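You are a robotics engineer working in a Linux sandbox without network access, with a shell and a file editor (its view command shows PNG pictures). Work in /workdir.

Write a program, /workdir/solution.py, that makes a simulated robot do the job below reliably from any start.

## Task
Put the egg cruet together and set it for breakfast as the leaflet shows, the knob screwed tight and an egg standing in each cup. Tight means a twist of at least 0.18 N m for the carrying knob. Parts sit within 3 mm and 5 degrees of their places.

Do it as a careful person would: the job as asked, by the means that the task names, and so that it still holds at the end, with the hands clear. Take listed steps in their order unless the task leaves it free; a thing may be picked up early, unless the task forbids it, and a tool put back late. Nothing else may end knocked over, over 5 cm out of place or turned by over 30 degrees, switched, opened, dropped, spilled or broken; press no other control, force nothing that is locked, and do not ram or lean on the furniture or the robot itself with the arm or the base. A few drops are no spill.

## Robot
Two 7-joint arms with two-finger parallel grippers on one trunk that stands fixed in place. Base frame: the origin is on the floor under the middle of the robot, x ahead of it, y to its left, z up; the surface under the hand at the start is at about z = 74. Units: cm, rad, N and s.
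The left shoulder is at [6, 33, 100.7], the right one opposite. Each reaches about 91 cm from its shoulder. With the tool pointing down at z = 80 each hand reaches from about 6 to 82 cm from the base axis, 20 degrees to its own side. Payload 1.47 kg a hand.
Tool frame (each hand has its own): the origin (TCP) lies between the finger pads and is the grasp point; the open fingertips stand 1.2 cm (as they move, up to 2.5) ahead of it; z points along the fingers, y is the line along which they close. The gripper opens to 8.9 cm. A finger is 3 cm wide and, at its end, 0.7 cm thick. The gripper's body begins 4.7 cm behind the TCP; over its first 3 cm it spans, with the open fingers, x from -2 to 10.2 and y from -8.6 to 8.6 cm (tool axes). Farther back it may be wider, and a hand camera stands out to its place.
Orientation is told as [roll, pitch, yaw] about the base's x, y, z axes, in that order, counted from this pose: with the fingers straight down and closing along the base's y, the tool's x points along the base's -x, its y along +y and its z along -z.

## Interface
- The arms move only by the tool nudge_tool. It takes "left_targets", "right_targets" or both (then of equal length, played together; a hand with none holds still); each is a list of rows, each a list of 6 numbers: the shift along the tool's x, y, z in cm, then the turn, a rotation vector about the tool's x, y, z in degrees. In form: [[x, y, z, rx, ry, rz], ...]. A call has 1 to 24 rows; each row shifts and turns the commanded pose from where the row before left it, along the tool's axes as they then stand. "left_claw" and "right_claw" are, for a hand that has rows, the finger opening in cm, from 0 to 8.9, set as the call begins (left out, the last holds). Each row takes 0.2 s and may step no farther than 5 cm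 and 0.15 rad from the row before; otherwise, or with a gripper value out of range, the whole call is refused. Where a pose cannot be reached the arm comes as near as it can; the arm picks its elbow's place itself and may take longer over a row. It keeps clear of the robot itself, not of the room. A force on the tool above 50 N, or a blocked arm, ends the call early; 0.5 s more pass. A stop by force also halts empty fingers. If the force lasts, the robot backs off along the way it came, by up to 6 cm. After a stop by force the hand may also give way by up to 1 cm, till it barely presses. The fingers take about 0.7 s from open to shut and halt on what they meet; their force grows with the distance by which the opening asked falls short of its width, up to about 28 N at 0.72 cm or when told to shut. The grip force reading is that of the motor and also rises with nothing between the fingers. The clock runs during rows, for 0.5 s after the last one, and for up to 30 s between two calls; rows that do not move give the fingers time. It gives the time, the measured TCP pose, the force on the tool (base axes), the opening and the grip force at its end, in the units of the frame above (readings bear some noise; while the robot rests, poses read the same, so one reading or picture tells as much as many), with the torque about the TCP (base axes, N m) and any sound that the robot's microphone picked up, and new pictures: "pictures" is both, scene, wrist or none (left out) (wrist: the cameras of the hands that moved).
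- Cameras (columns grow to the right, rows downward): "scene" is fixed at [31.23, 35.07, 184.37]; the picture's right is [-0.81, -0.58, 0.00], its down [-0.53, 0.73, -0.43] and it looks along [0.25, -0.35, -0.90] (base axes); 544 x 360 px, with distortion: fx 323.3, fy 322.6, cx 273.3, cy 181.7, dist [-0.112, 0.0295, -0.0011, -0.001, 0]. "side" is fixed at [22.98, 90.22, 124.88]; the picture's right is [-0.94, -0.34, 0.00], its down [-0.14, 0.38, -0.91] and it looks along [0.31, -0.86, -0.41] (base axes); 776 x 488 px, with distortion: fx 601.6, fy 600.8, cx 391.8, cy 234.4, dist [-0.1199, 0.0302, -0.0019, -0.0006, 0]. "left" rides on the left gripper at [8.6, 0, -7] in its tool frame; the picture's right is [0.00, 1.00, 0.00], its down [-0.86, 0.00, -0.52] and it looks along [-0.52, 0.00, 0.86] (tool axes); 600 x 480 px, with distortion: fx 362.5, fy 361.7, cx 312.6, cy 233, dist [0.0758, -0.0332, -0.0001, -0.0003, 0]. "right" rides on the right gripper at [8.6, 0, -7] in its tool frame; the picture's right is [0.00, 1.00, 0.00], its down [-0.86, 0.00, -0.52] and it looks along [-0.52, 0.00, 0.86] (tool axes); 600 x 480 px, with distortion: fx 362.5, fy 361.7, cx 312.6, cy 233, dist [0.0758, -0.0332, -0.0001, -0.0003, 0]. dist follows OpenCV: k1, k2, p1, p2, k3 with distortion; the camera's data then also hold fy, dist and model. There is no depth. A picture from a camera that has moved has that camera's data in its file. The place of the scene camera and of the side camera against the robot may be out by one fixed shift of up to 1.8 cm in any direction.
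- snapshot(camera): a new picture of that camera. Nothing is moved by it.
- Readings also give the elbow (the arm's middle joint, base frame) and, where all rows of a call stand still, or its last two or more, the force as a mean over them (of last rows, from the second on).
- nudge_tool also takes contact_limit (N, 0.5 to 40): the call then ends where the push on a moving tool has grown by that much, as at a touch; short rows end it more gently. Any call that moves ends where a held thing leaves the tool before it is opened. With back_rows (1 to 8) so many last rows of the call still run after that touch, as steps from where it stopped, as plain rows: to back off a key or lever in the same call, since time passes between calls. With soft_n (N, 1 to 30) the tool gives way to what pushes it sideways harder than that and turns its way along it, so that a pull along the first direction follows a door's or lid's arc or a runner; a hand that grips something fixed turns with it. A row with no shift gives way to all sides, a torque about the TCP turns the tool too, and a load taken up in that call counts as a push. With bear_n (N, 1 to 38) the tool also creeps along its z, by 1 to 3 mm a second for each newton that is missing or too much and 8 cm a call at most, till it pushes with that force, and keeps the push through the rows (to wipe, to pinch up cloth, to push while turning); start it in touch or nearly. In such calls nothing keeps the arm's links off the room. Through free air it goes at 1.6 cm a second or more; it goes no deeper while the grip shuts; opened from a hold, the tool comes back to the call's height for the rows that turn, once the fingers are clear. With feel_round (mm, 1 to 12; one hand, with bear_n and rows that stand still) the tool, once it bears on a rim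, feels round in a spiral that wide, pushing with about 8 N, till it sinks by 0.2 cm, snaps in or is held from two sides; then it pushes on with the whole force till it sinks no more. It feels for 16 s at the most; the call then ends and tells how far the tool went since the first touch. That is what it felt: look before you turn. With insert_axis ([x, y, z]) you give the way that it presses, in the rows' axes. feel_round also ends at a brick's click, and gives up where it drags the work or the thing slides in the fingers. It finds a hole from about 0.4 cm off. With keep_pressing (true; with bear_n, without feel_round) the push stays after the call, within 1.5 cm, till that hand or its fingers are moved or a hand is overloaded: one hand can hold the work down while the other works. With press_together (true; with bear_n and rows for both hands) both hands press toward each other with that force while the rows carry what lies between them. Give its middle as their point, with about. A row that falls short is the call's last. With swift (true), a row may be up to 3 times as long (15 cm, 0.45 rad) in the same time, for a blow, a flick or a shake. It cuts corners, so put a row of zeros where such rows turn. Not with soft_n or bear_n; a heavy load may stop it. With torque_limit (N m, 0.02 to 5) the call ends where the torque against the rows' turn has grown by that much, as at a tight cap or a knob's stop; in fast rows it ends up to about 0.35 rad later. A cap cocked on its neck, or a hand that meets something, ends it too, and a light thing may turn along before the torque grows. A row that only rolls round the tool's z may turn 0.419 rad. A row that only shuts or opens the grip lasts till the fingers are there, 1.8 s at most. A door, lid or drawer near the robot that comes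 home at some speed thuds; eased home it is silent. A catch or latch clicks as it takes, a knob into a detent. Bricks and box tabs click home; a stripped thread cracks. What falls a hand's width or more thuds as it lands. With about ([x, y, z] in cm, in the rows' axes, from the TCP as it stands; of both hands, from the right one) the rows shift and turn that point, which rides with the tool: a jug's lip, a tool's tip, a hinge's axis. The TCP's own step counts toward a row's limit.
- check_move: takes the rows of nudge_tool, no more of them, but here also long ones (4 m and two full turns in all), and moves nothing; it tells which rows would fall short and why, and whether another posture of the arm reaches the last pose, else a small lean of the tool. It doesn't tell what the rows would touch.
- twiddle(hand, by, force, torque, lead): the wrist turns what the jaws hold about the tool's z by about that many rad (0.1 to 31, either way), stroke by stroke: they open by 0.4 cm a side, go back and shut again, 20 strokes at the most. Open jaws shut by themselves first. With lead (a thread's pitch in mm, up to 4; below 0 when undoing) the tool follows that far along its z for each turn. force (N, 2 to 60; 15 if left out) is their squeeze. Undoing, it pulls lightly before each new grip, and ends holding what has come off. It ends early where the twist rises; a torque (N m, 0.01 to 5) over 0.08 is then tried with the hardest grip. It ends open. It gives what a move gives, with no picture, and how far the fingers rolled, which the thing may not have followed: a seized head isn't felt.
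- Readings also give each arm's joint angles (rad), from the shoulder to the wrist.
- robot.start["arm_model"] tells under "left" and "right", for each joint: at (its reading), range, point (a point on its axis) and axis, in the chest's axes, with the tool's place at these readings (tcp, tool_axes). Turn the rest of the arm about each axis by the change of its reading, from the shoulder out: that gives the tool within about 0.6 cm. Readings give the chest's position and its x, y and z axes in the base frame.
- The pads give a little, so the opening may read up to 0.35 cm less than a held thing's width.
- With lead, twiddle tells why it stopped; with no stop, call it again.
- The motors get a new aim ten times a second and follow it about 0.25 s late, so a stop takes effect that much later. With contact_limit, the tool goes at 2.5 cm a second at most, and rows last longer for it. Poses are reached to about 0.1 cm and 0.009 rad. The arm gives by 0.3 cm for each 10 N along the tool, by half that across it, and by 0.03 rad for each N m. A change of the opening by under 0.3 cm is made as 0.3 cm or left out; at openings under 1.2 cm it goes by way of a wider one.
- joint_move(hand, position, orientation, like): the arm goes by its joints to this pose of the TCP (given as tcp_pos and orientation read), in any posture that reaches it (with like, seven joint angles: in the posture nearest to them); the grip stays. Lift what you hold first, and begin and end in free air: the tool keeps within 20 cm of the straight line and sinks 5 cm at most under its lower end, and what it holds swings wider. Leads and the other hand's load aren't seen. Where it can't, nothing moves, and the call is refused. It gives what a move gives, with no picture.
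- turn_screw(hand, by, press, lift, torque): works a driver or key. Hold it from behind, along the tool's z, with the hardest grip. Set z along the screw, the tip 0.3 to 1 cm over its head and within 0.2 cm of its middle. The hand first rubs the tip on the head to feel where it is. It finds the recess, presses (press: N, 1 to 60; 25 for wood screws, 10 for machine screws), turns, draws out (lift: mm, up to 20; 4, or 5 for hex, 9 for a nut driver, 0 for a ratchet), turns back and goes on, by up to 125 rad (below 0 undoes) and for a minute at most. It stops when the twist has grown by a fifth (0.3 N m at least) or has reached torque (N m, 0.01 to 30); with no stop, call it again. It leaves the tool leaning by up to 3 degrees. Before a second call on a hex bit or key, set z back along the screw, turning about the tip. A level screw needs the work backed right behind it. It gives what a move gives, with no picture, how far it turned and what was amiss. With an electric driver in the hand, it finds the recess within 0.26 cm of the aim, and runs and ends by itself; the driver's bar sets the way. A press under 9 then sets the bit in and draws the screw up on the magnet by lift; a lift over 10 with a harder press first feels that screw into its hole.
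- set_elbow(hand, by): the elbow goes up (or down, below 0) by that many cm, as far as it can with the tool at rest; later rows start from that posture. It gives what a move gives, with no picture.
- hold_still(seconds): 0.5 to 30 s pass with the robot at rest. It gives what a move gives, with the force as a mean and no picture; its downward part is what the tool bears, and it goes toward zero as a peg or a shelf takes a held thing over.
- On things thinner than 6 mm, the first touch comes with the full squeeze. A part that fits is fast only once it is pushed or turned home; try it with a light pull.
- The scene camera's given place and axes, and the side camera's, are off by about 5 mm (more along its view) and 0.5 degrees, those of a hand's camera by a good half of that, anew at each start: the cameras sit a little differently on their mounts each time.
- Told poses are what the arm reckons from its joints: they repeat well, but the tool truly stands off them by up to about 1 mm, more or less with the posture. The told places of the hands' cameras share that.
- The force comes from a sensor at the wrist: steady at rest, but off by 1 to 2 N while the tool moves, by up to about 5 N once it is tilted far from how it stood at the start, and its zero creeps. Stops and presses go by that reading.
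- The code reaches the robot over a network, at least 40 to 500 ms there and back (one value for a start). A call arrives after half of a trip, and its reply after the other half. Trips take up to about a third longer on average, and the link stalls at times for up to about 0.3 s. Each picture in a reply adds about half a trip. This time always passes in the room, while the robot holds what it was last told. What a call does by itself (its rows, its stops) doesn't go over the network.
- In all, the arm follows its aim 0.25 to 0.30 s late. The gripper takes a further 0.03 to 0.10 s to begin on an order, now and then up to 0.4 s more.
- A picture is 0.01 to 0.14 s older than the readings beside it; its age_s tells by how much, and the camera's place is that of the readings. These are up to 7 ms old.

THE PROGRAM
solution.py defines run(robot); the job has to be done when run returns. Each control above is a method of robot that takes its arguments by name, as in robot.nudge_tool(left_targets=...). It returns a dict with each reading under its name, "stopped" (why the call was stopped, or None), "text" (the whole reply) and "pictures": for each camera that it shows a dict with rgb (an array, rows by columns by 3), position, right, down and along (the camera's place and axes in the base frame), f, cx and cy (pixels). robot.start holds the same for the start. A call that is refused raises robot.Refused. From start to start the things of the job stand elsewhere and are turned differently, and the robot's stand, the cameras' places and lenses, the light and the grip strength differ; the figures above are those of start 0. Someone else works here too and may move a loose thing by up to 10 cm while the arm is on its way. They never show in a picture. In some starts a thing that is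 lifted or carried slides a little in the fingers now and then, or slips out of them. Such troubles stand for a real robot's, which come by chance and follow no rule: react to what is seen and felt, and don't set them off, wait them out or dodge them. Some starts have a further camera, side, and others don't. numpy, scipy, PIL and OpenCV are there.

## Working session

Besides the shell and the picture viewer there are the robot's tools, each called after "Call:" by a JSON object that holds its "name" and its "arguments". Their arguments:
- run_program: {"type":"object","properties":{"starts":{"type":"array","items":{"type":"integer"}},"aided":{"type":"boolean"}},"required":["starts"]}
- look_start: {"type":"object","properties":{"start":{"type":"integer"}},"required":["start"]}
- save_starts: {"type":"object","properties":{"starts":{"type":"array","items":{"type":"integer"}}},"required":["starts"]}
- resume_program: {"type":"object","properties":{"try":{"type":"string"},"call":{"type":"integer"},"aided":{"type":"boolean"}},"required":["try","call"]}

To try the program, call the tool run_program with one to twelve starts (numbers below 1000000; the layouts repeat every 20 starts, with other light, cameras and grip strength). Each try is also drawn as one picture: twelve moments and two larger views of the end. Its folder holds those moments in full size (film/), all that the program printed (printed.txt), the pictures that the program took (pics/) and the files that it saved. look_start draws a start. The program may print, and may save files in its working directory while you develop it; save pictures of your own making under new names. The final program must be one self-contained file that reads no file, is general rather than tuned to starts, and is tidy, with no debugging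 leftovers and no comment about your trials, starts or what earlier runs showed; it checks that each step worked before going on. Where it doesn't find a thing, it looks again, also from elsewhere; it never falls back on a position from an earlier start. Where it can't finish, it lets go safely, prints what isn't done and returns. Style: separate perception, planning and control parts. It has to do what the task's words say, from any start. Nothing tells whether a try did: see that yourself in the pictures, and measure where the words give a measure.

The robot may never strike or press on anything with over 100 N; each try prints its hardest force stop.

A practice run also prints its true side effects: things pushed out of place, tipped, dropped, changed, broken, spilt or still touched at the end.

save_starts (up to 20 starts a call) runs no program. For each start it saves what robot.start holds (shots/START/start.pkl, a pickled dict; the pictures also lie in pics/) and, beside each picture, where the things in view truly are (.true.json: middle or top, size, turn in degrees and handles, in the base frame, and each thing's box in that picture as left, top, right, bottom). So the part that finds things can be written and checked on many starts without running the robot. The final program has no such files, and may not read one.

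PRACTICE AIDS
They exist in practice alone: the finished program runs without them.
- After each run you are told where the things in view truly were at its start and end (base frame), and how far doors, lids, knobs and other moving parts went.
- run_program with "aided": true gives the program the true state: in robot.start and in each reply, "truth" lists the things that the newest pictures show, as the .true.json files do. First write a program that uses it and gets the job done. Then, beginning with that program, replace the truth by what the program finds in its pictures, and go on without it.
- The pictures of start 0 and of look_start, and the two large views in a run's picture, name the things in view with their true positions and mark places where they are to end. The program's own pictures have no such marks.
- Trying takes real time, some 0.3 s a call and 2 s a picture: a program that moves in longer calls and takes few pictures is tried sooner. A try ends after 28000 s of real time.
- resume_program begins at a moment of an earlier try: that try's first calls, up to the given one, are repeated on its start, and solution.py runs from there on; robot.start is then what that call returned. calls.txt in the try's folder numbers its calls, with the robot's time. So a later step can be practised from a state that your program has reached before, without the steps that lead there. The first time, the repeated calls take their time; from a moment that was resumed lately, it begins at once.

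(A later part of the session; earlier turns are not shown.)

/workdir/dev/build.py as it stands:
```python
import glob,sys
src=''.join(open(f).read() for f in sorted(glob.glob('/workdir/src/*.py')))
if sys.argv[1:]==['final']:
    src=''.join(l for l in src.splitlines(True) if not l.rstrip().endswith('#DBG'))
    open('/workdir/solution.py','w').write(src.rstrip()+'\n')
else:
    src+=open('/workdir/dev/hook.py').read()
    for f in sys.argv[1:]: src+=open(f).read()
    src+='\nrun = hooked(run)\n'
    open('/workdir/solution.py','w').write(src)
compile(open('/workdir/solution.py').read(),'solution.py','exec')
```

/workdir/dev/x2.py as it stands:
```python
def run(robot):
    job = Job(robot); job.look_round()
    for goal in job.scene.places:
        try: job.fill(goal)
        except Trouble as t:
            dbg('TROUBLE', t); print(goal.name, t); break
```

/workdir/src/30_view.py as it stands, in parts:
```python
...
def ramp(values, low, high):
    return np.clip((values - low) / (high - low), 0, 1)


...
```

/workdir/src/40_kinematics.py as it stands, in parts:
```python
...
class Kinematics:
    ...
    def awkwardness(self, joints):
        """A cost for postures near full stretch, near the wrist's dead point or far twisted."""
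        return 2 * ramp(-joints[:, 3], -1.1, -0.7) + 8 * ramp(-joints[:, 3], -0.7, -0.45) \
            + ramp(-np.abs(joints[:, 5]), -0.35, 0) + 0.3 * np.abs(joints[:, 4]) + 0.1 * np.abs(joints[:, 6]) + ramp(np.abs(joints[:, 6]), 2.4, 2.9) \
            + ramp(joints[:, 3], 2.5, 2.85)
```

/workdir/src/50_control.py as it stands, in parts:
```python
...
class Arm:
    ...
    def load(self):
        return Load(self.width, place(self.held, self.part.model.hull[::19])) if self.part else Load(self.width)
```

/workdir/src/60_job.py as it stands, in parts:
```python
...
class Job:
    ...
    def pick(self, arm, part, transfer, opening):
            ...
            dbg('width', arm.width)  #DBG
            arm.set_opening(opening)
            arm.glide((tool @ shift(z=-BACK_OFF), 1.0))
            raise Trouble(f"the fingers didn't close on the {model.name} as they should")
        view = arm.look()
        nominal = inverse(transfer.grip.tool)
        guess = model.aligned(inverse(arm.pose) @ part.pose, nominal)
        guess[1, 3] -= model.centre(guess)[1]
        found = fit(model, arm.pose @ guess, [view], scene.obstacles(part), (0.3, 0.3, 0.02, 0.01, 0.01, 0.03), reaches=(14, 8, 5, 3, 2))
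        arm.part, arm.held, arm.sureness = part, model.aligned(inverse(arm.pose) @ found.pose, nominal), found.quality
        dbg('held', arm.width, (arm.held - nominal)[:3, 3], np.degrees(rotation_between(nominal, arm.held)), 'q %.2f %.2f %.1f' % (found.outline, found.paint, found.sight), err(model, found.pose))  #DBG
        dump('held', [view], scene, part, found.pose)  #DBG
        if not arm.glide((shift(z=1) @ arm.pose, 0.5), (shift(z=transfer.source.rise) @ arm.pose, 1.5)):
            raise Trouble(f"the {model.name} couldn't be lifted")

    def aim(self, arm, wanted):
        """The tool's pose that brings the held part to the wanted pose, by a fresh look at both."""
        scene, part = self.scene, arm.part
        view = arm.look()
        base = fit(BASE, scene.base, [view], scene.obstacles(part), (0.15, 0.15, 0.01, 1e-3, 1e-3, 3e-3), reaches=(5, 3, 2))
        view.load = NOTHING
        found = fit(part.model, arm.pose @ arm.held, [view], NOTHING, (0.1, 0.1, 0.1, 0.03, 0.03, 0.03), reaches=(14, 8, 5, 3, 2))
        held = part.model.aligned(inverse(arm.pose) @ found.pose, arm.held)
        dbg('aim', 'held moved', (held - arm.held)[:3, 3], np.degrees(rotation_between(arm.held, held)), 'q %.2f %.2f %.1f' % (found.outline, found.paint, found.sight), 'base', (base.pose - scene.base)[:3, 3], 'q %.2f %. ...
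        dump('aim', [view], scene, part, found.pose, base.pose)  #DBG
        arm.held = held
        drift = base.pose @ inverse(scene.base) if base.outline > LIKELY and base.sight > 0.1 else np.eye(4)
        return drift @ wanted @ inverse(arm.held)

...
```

View /workdir/start0/pics/000_side.png

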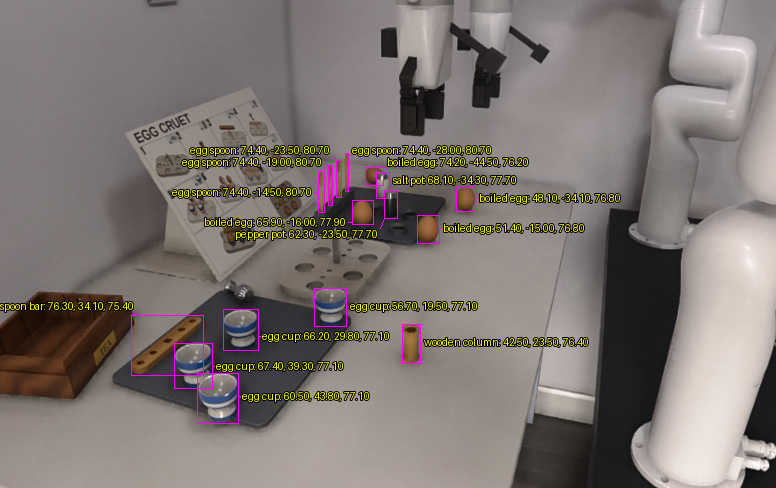

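```bash
cd /workdir; cat runs/011_start0/log.txt | cut -c1-220 | tail -70; ls runs/011_start0; python -c "
import json,glob
for f in sorted(glob.glob('shots/0/pics/*scene*.true.json')):
    d=json.load(open(f))
    print(d.keys())
    for t in d['things']: print({k:v for k,v in t.items() if k not in ('box',)})
" | cut -c1-260
```

```text
[73 111 10] found egg [ 51.48 -15.29  76.79] t1 h155 q 0.89 ERR [ 0.08 -0.29 -0.01] truth tilt 0
[73 111 10] found egg [ 48.22 -34.35  76.81] t1 h30 q 0.86 ERR [ 0.12 -0.25  0.01] truth tilt 0
[73 111 12] found cup [66.35 29.62 77.01] t0 h-9 q 0.60 ERR [ 0.15 -0.18 -0.09] truth tilt 0
[73 111 12] found cup [60.64 43.72 77.01] t0 h103 q 0.60 ERR [ 0.14 -0.08 -0.09] truth tilt 0
[73 111 12] found cup [67.6  39.18 77.01] t0 h64 q 0.56 ERR [ 0.2  -0.12 -0.09] truth tilt 0
[73 111 12] found cup [56.76 19.51 77.01] t0 h-156 q 0.56 ERR [ 0.06  0.01 -0.09] truth tilt 0
[73 111 14] found column [42.64 23.33 76.49] t0 h154 q 0.74 ERR [ 0.14 -0.17  0.09] truth tilt 0
[73 111 17] found pot [ 68.25 -34.53  77.63] t0 h-38 q 0.84 ERR [ 0.15 -0.23 -0.07] truth tilt 0
[73 111 17] found pot [ 62.41 -23.7   77.63] t0 h151 q 0.63 ERR [ 0.11 -0.2  -0.07] truth tilt 0
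[73 111 20] found knob [74.01 18.08 76.29] t82 h157 q 0.54 
[79 139 20] locate column [42.52 23.12 76.49] t0 h-94 q 0.80 0.85 2.0 ERR [ 0.02 -0.38  0.09] truth tilt 0
[79 139 20] deviation column 29.56 0.04 [-20.92  20.82  -1.67]
[79 139 21] plan column ['L:0.0+0.2+0.1(t0>0)']
[83 147 21] ready [0.1  0.15 0.  ] q 0.63 1.00 1.0 opening 4.80
[84 151 21] at grip [-0.01  0.04 -0.  ]
[86 153 21] held 2.35 [ 0.03 -0.   -0.  ] [-0.28  0.13  0.  ] q 0.53 0.99 0.9 ERR [ 0.13 -0.16 -0.01] truth tilt 0
[90 158 21] aim held moved [ 0.01  0.   -0.08] [ 0.13 -0.56  0.  ] q 0.64 0.96 0.9 base [ 0.01 -0.   -0.  ] q 0.95 1.00 ERR [ 0.09 -0.17  0.11] truth tilt 1
[93 168 21]    >> nudge_tool stopped in row 15 (left hand): touch | 
[93 168 21] lowered [ 0.14 -0.02  0.09] [0.2 0.  0.5] 2.35
[100 179 22] locate column [63.52  2.31 78.16] t0 h35 q 0.71 0.98 1.8 ERR [ 0.12 -0.19  0.06] truth tilt 0
[100 179 22] deviation column 0.08 0.05 [ 0.08  0.01 -0.  ]
[106 189 22] locate spoon bar [76.43 33.86 75.31] t0 h-177 q 0.78 1.00 2.0 ERR [ 0.13 -0.24 -0.09] truth tilt 0
[106 189 22] deviation spoon bar 34.63 1.44 [13.   31.57 -5.8 ]
[106 189 22] plan spoon bar ['L:0.0+1.7+1.3(t0>0)']
[111 199 22] ready [-0.06  0.    0.01] q 0.86 1.00 1.0 opening 5.00
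[112 202 22] at grip [ 0.    0.   -0.06]
[114 204 22] held 2.56 [-0.   -0.01 -0.04] [-0.36 -0.56  0.12] q 0.79 1.00 0.8 ERR [ 0.12 -0.24 -0.05] truth tilt 0
[119 212 23] aim held moved [ 0.01  0.02 -0.08] [-0.1   0.37 -0.13] q 0.78 0.62 0.8 base [0.01 0.01 0.  ] q 0.97 0.52 ERR [ 0.05 -0.17 -0.02] truth tilt 1
[121 217 23]    >> nudge_tool stopped in row 16 (left hand): touch | 
[121 217 23] lowered [-0.01 -0.01  0.8 ] [-0.1  0.3 -0.1] 2.56
[122 220 23]    >> nudge_tool stopped in row 2 (left hand): it sank and bears again, or is held from two sides | the left tool went since the first touch: [-0.08, 0.06, -0.82]
[122 220 23] felt [-0.08  0.08 -0.01] [0.4 0.  0.6]
[130 231 23] locate spoon bar [63.38  2.37 81.11] t0 h126 q 0.71 0.98 2.0 ERR [-0.02 -0.23  0.01] truth tilt 0
[130 231 23] deviation spoon bar 0.09 0.30 [-0.06  0.07 -0.  ]
[135 238 23] locate knob [74.43 18.96 76.28] t84 h153 q 0.50 1.00 2.0 
[135 238 23] deviation knob 21.59 83.54 [10.99 16.67 -8.23]
[135 238 25] plan knob ['L:0.9+1.1+0.3(t54>30)@t0', 'L:0.0+0.0+0.0(t0>0)']
[139 246 25] ready [ 0.03 -0.01 -0.03] q 0.53 1.00 1.0 opening 5.20
[140 250 25] at grip [-0.09 -0.05 -0.  ]
[142 252 25] held 2.76 [ 0.01 -0.07 -0.01] [ 0.94 -0.63 -0.55] q 0.43 1.00 0.9 
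[148 261 26] aim held moved [-0.09  0.03  0.08] [-0.28 -1.81  0.12] q 0.62 1.00 0.9 base [0. 0. 0.] q 0.00 0.00 
[150 265 26]    >> nudge_tool stopped in row 10 (left hand): touch | 
[150 265 26] lowered [-0.06  0.03  0.01] [0.4 1.1 2.3] 2.76
[157 274 26] locate knob [46.99 14.34 76.73] t1 h-51 q 0.59 1.00 2.0 
[157 274 26] deviation knob 21.82 1.09 [-16.45  12.05  -7.78]
[157 274 27] plan knob ['L:0.0+0.0+0.0(t1>0)']
[160 280 27] ready [-0.05 -0.02  0.  ] q 0.58 1.00 1.0 opening 5.20
[161 283 27] at grip [-0.03  0.01 -0.  ]
[163 285 27] held 2.81 [-0.01  0.01  0.01] [-0.19 -0.04  0.  ] q 0.55 1.00 0.9 
[166 290 27] aim held moved [-0.02 -0.01  0.01] [ 0.01 -0.04  0.  ] q 0.65 1.00 0.9 base [ 0.   -0.01 -0.  ] q 0.90 0.74 
[168 294 27]    >> nudge_tool stopped in row 12 (left hand): touch | 
[168 294 27] lowered [ 0.01 -0.05  0.87] [0.5 0.  0.2] 2.81
[169 298 27]    >> nudge_tool stopped in row 2 (left hand): it sank and bears again, or is held from two sides | the left tool went since the first touch: [-0.13, 0.11, -0.51]
[169 298 27] felt [-0.1   0.07  0.37] [0.4 0.2 0.9]
[170 349 27]    >> twiddle None | fingers rolled: 14.992 | strokes: 6
[170 349 27] twiddled [0.1  0.05 0.16] [ 0.5 -0.1  0.2] [0.02 0.06 0.  ] 4.15
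[171 409 27]    >> twiddle None | fingers rolled: 14.992 | strokes: 6
[171 409 27] twiddled [-0.04  0.03 -0.03] [0.3 0.1 0.1] [-0.03  0.03  0.  ] 4.12
[172 455 27]    >> twiddle the twist at the wrist rose to the torque asked for | fingers rolled: 7.976 | strokes: 5
[172 455 27] twiddled [-0.05  0.08 -0.22] [ 0.2 -0.1  0.1] [0.01 0.02 0.  ] 4.12
[180 465 28] locate knob [63.42  2.33 84.51] t0 h-45 q 0.54 0.96 2.0 
[180 465 28] deviation knob 0.04 0.06 [-0.01  0.04 -0.  ]
[184 472 28] locate cup [56.67 19.18 77.01] t0 h56 q 0.64 0.96 2.0 ERR [-0.03 -0.32 -0.09] truth tilt 0
[184 472 28] deviation cup 1 23.48 0.04 [-11.46  20.49  -0.3 ]
[184 472 29] plan cup 1 ['L:0.0+0.0+3.1(t0>0)']
[186 476 29] ready [ 0.02  0.11 -0.  ] q 0.58 0.85 1.0 opening 7.30
[187 479 29] at grip [-0.02  0.05 -0.03]
[189 482 29] held 4.84 [0.   0.03 0.01] [-0.23  2.33  0.  ] q 0.49 0.71 0.9 ERR [-0.13 -0.12 -0.1 ] truth tilt 0
[190 484 29] TROUBLE a pose is out of reach
[190 484 29] end
calls.txt
d079_inspect.pkl
d083_ready.pkl
d086_held.pkl
d090_aim.pkl
d100_inspect.pkl
d106_inspect.pkl
d111_ready.pkl
d114_held.pkl
d119_aim.pkl
d130_inspect.pkl
d135_inspect.pkl
d139_ready.pkl
d142_held.pkl
d148_aim.pkl
d157_inspect.pkl
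d160_ready.pkl
d163_held.pkl
d166_aim.pkl
d180_inspect.pkl
d184_inspect.pkl
d186_ready.pkl
d189_held.pkl
film
film.png
log.txt
pics
printed.txt
solution.py
dict_keys(['time_s', 'things'])
{'name': 'wooden column', 'centre': [42.5, 23.5, 76.4], 'size': [2.4, 2.4, 4.9], 'yaw': 20.0, 'tilt': 0, 'foot_top_z': [74.0, 78.9]}
{'name': 'spoon bar', 'centre': [76.3, 34.1, 75.4], 'size': [14.2, 2.6, 1.0], 'yaw': -91.0, 'tilt': 0, 'foot_top_z': [74.9, 75.9]}
{'name': 'egg cup', 'centre': [60.5, 43.8, 77.1], 'size': [4.9, 4.9, 4.4], 'yaw': 67.0, 'tilt': 0, 'foot_top_z': [74.9, 79.4]}
{'name': 'boiled egg', 'centre': [51.4, -15.0, 76.8], 'size': [4.3, 4.3, 5.7], 'yaw': 69.0, 'tilt': 0, 'foot_top_z': [74.0, 79.7]}
{'name': 'egg cup', 'centre': [66.2, 29.8, 77.1], 'size': [4.9, 4.9, 4.4], 'yaw': 142.0, 'tilt': 0, 'foot_top_z': [74.9, 79.3]}
{'name': 'boiled egg', 'centre': [48.1, -34.1, 76.8], 'size': [4.3, 4.3, 5.7], 'yaw': 81.0, 'tilt': 0, 'foot_top_z': [74.0, 79.7]}
{'name': 'egg cup', 'centre': [67.4, 39.3, 77.1], 'size': [4.9, 4.9, 4.4], 'yaw': -91.0, 'tilt': 0, 'foot_top_z': [74.9, 79.3]}
{'name': 'boiled egg', 'centre': [65.9, -16.0, 77.9], 'size': [4.3, 4.3, 5.7], 'yaw': -90.0, 'tilt': 0, 'foot_top_z': [75.1, 80.7]}
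{'name': 'egg cup', 'centre': [56.7, 19.5, 77.1], 'size': [4.9, 4.9, 4.4], 'yaw': 77.0, 'tilt': 0, 'foot_top_z': [74.9, 79.3]}
{'name': 'boiled egg', 'centre': [74.2, -44.5, 76.2], 'size': [4.3, 4.3, 5.7], 'yaw': 63.0, 'tilt': 89, 'foot_top_z': [73.1, 79.3]}
{'name': 'egg spoon', 'centre': [74.4, -14.5, 80.7], 'size': [2.1, 0.7, 11.7], 'yaw': -90.0, 'tilt': 0, 'foot_top_z': [74.9, 86.6]}
{'name': 'egg spoon', 'centre': [74.4, -19.0, 80.7], 'size': [2.1, 0.7, 11.7], 'yaw': -90.0, 'tilt': 0, 'foot_top_z': [74.9, 86.6]}
{'name': 'egg spoon', 'centre': [74.4, -23.5, 80.7], 'size': [2.1, 0.7, 11.7], 'yaw': -90.0, 'tilt': 0, 'foot_top_z': [74.9, 86.6]}
{'name': 'egg spoon', 'centre': [74.4, -28.0, 80.7], 'size': [2.1, 0.7, 11.7], 'yaw': -90.0, 'tilt': 0, 'foot_top_z': [74.9, 86.6]}
{'name': 'salt pot', 'centre': [68.1, -34.3, 77.7], 'size': [2.9, 2.9, 5.6], 'yaw': -20.0, 'tilt': 0, 'foot_top_z': [74.9, 80.5]}
{'name': 'pepper pot', 'centre': [62.3, -23.5, 77.7], 'size': [2.9, 2.9, 5.6], 'yaw': 13.0, 'tilt': 0, 'foot_top_z': [74.9, 80.5]}
```

```bash
cd /workdir; python - <<'E'
import re
p='src/40_kinematics.py'; s=open(p).read()
i=s.index('        return 2 * ramp(-joints[:, 3], -1.1, -0.7)')
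s=s[:i]+'''        elbow, (twist, bend, spin) = joints[:, 3], np.abs(joints[:, 4:].T)
        return 2 * ramp(-elbow, -1.15, -0.85) + 12 * ramp(-elbow, -0.85, -0.55) + ramp(elbow, 2.5, 2.85) \\
            + ramp(-bend, -0.35, 0) + 0.3 * twist + 0.1 * spin + ramp(spin, 2.4, 2.9)


'''
open(p,'w').write(s)
p='src/60_job.py'; s=open(p).read()
s=s.replace("(0.3, 0.3, 0.02, 0.01, 0.01, 0.03), reaches=(14, 8, 5, 3, 2))","(0.3, 0.3, 0.005, 5e-4, 5e-4, 0.03), reaches=(14, 8, 5, 3, 2))")
s=s.replace("        arm.held = held\n","")
open(p,'w').write(s)
E
cd dev; python build.py x2.py
```

```text
(no output)
```

Call:
{"name": "run_program", "arguments": {"starts": [0], "aided": true}}

```text
start 0: the program ran to its end; ended at 154 s after 88 calls; force stops 0; side effects: none; picture: runs/012_start0/film.png
truly, at the start (base frame, cm): wooden column middle [42.5, 23.5, 76.4], turned 20.0 degrees; spoon bar middle [76.3, 34.1, 75.4], turned -91.0 degrees; egg cup middle [60.5, 43.8, 77.1], turned 67.0 degrees; boiled egg middle [51.4, -15.0, 76.8], turned 69.0 degrees; egg cup middle [66.2, 29.8, 77.1], turned 142.0 degrees; boiled egg middle [48.1, -34.1, 76.8], turned 81.0 degrees; egg cup middle [67.4, 39.3, 77.1], turned -91.0 degrees; boiled egg middle [65.9, -16.0, 77.9], turned -90.0 degrees; egg cup middle [56.7, 19.5, 77.1], turned 77.0 degrees; boiled egg middle [74.2, -44.5, 76.2], turned 63.0 degrees; egg spoon middle [74.4, -14.5, 80.7], turned -90.0 degrees; egg spoon middle [74.4, -19.0, 80.7], turned -90.0 degrees; egg spoon middle [74.4, -23.5, 80.7], turned -90.0 degrees; egg spoon middle [74.4, -28.0, 80.7], turned -90.0 degrees; salt pot middle [68.1, -34.3, 77.7], turned -20.0 degrees; pepper pot middle [62.3, -23.5, 77.7], turned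 13.0 degrees
truly, at the end (base frame, cm): wooden column middle [44.5, 20.2, 75.2], turned 31.0 degrees; spoon bar middle [76.3, 34.1, 75.4], turned -91.0 degrees; egg cup middle [60.5, 43.8, 77.1], turned 67.0 degrees; boiled egg middle [51.4, -15.0, 76.8], turned 69.0 degrees; egg cup middle [66.2, 29.8, 77.1], turned 142.0 degrees; boiled egg middle [48.1, -34.1, 76.8], turned 81.0 degrees; egg cup middle [67.4, 39.3, 77.1], turned -91.0 degrees; boiled egg middle [65.9, -16.0, 77.9], turned -90.0 degrees; egg cup middle [56.7, 19.5, 77.1], turned 77.0 degrees; boiled egg middle [74.2, -44.5, 76.2], turned 63.0 degrees; egg spoon middle [74.4, -14.5, 80.7], turned -90.0 degrees; egg spoon middle [74.4, -19.0, 80.7], turned -90.0 degrees; egg spoon middle [74.4, -23.5, 80.7], turned -90.0 degrees; egg spoon middle [74.4, -28.0, 80.7], turned -90.0 degrees; salt pot middle [68.1, -34.3, 77.7], turned -20.0 degrees; pepper pot middle [62.3, -23.5, 77.7], turned 13.0 degrees
column the left arm was stopped: stopped (left hand): the held thing left the tool; the commanded pose is now the measured one
```

```bash
cd /workdir; tail -9 runs/012_start0/log.txt | cut -c1-250; tail -8 runs/012_start0/calls.txt | cut -c1-400
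```

```text
[79 138 21] locate column [42.53 23.09 76.46] t0 h20 q 0.80 0.85 2.0 ERR [ 0.03 -0.41  0.06] truth tilt 0
[79 138 21] deviation column 29.53 0.04 [-20.91  20.79  -1.68]
[79 138 22] plan column ['L:0.0+0.2+0.1(t0>0)']
[83 146 22] ready [0.11 0.19 0.  ] q 0.65 1.00 1.0 opening 4.80
[84 150 22] at grip [ 0.01  0.01 -0.01]
[86 152 22] held 2.40 [-0.02  0.01  0.11] [-0.28  0.32  0.  ] q 0.52 0.96 0.9 ERR [ 0.1  -0.17 -0.04] truth tilt 1
[88 154 22]    >> joint_move stopped (left hand): the held thing left the tool | 
[88 154 22] TROUBLE the left arm was stopped: stopped (left hand): the held thing left the tool; the commanded pose is now the measured one
[88 154 22] end
81 143.4 s joint_move
82 145.1 s joint_move
83 146.3 s nudge_tool
84 149.8 s nudge_tool
85 151.0 s nudge_tool
86 151.9 s nudge_tool
87 153.6 s nudge_tool
88 154.3 s joint_move
```

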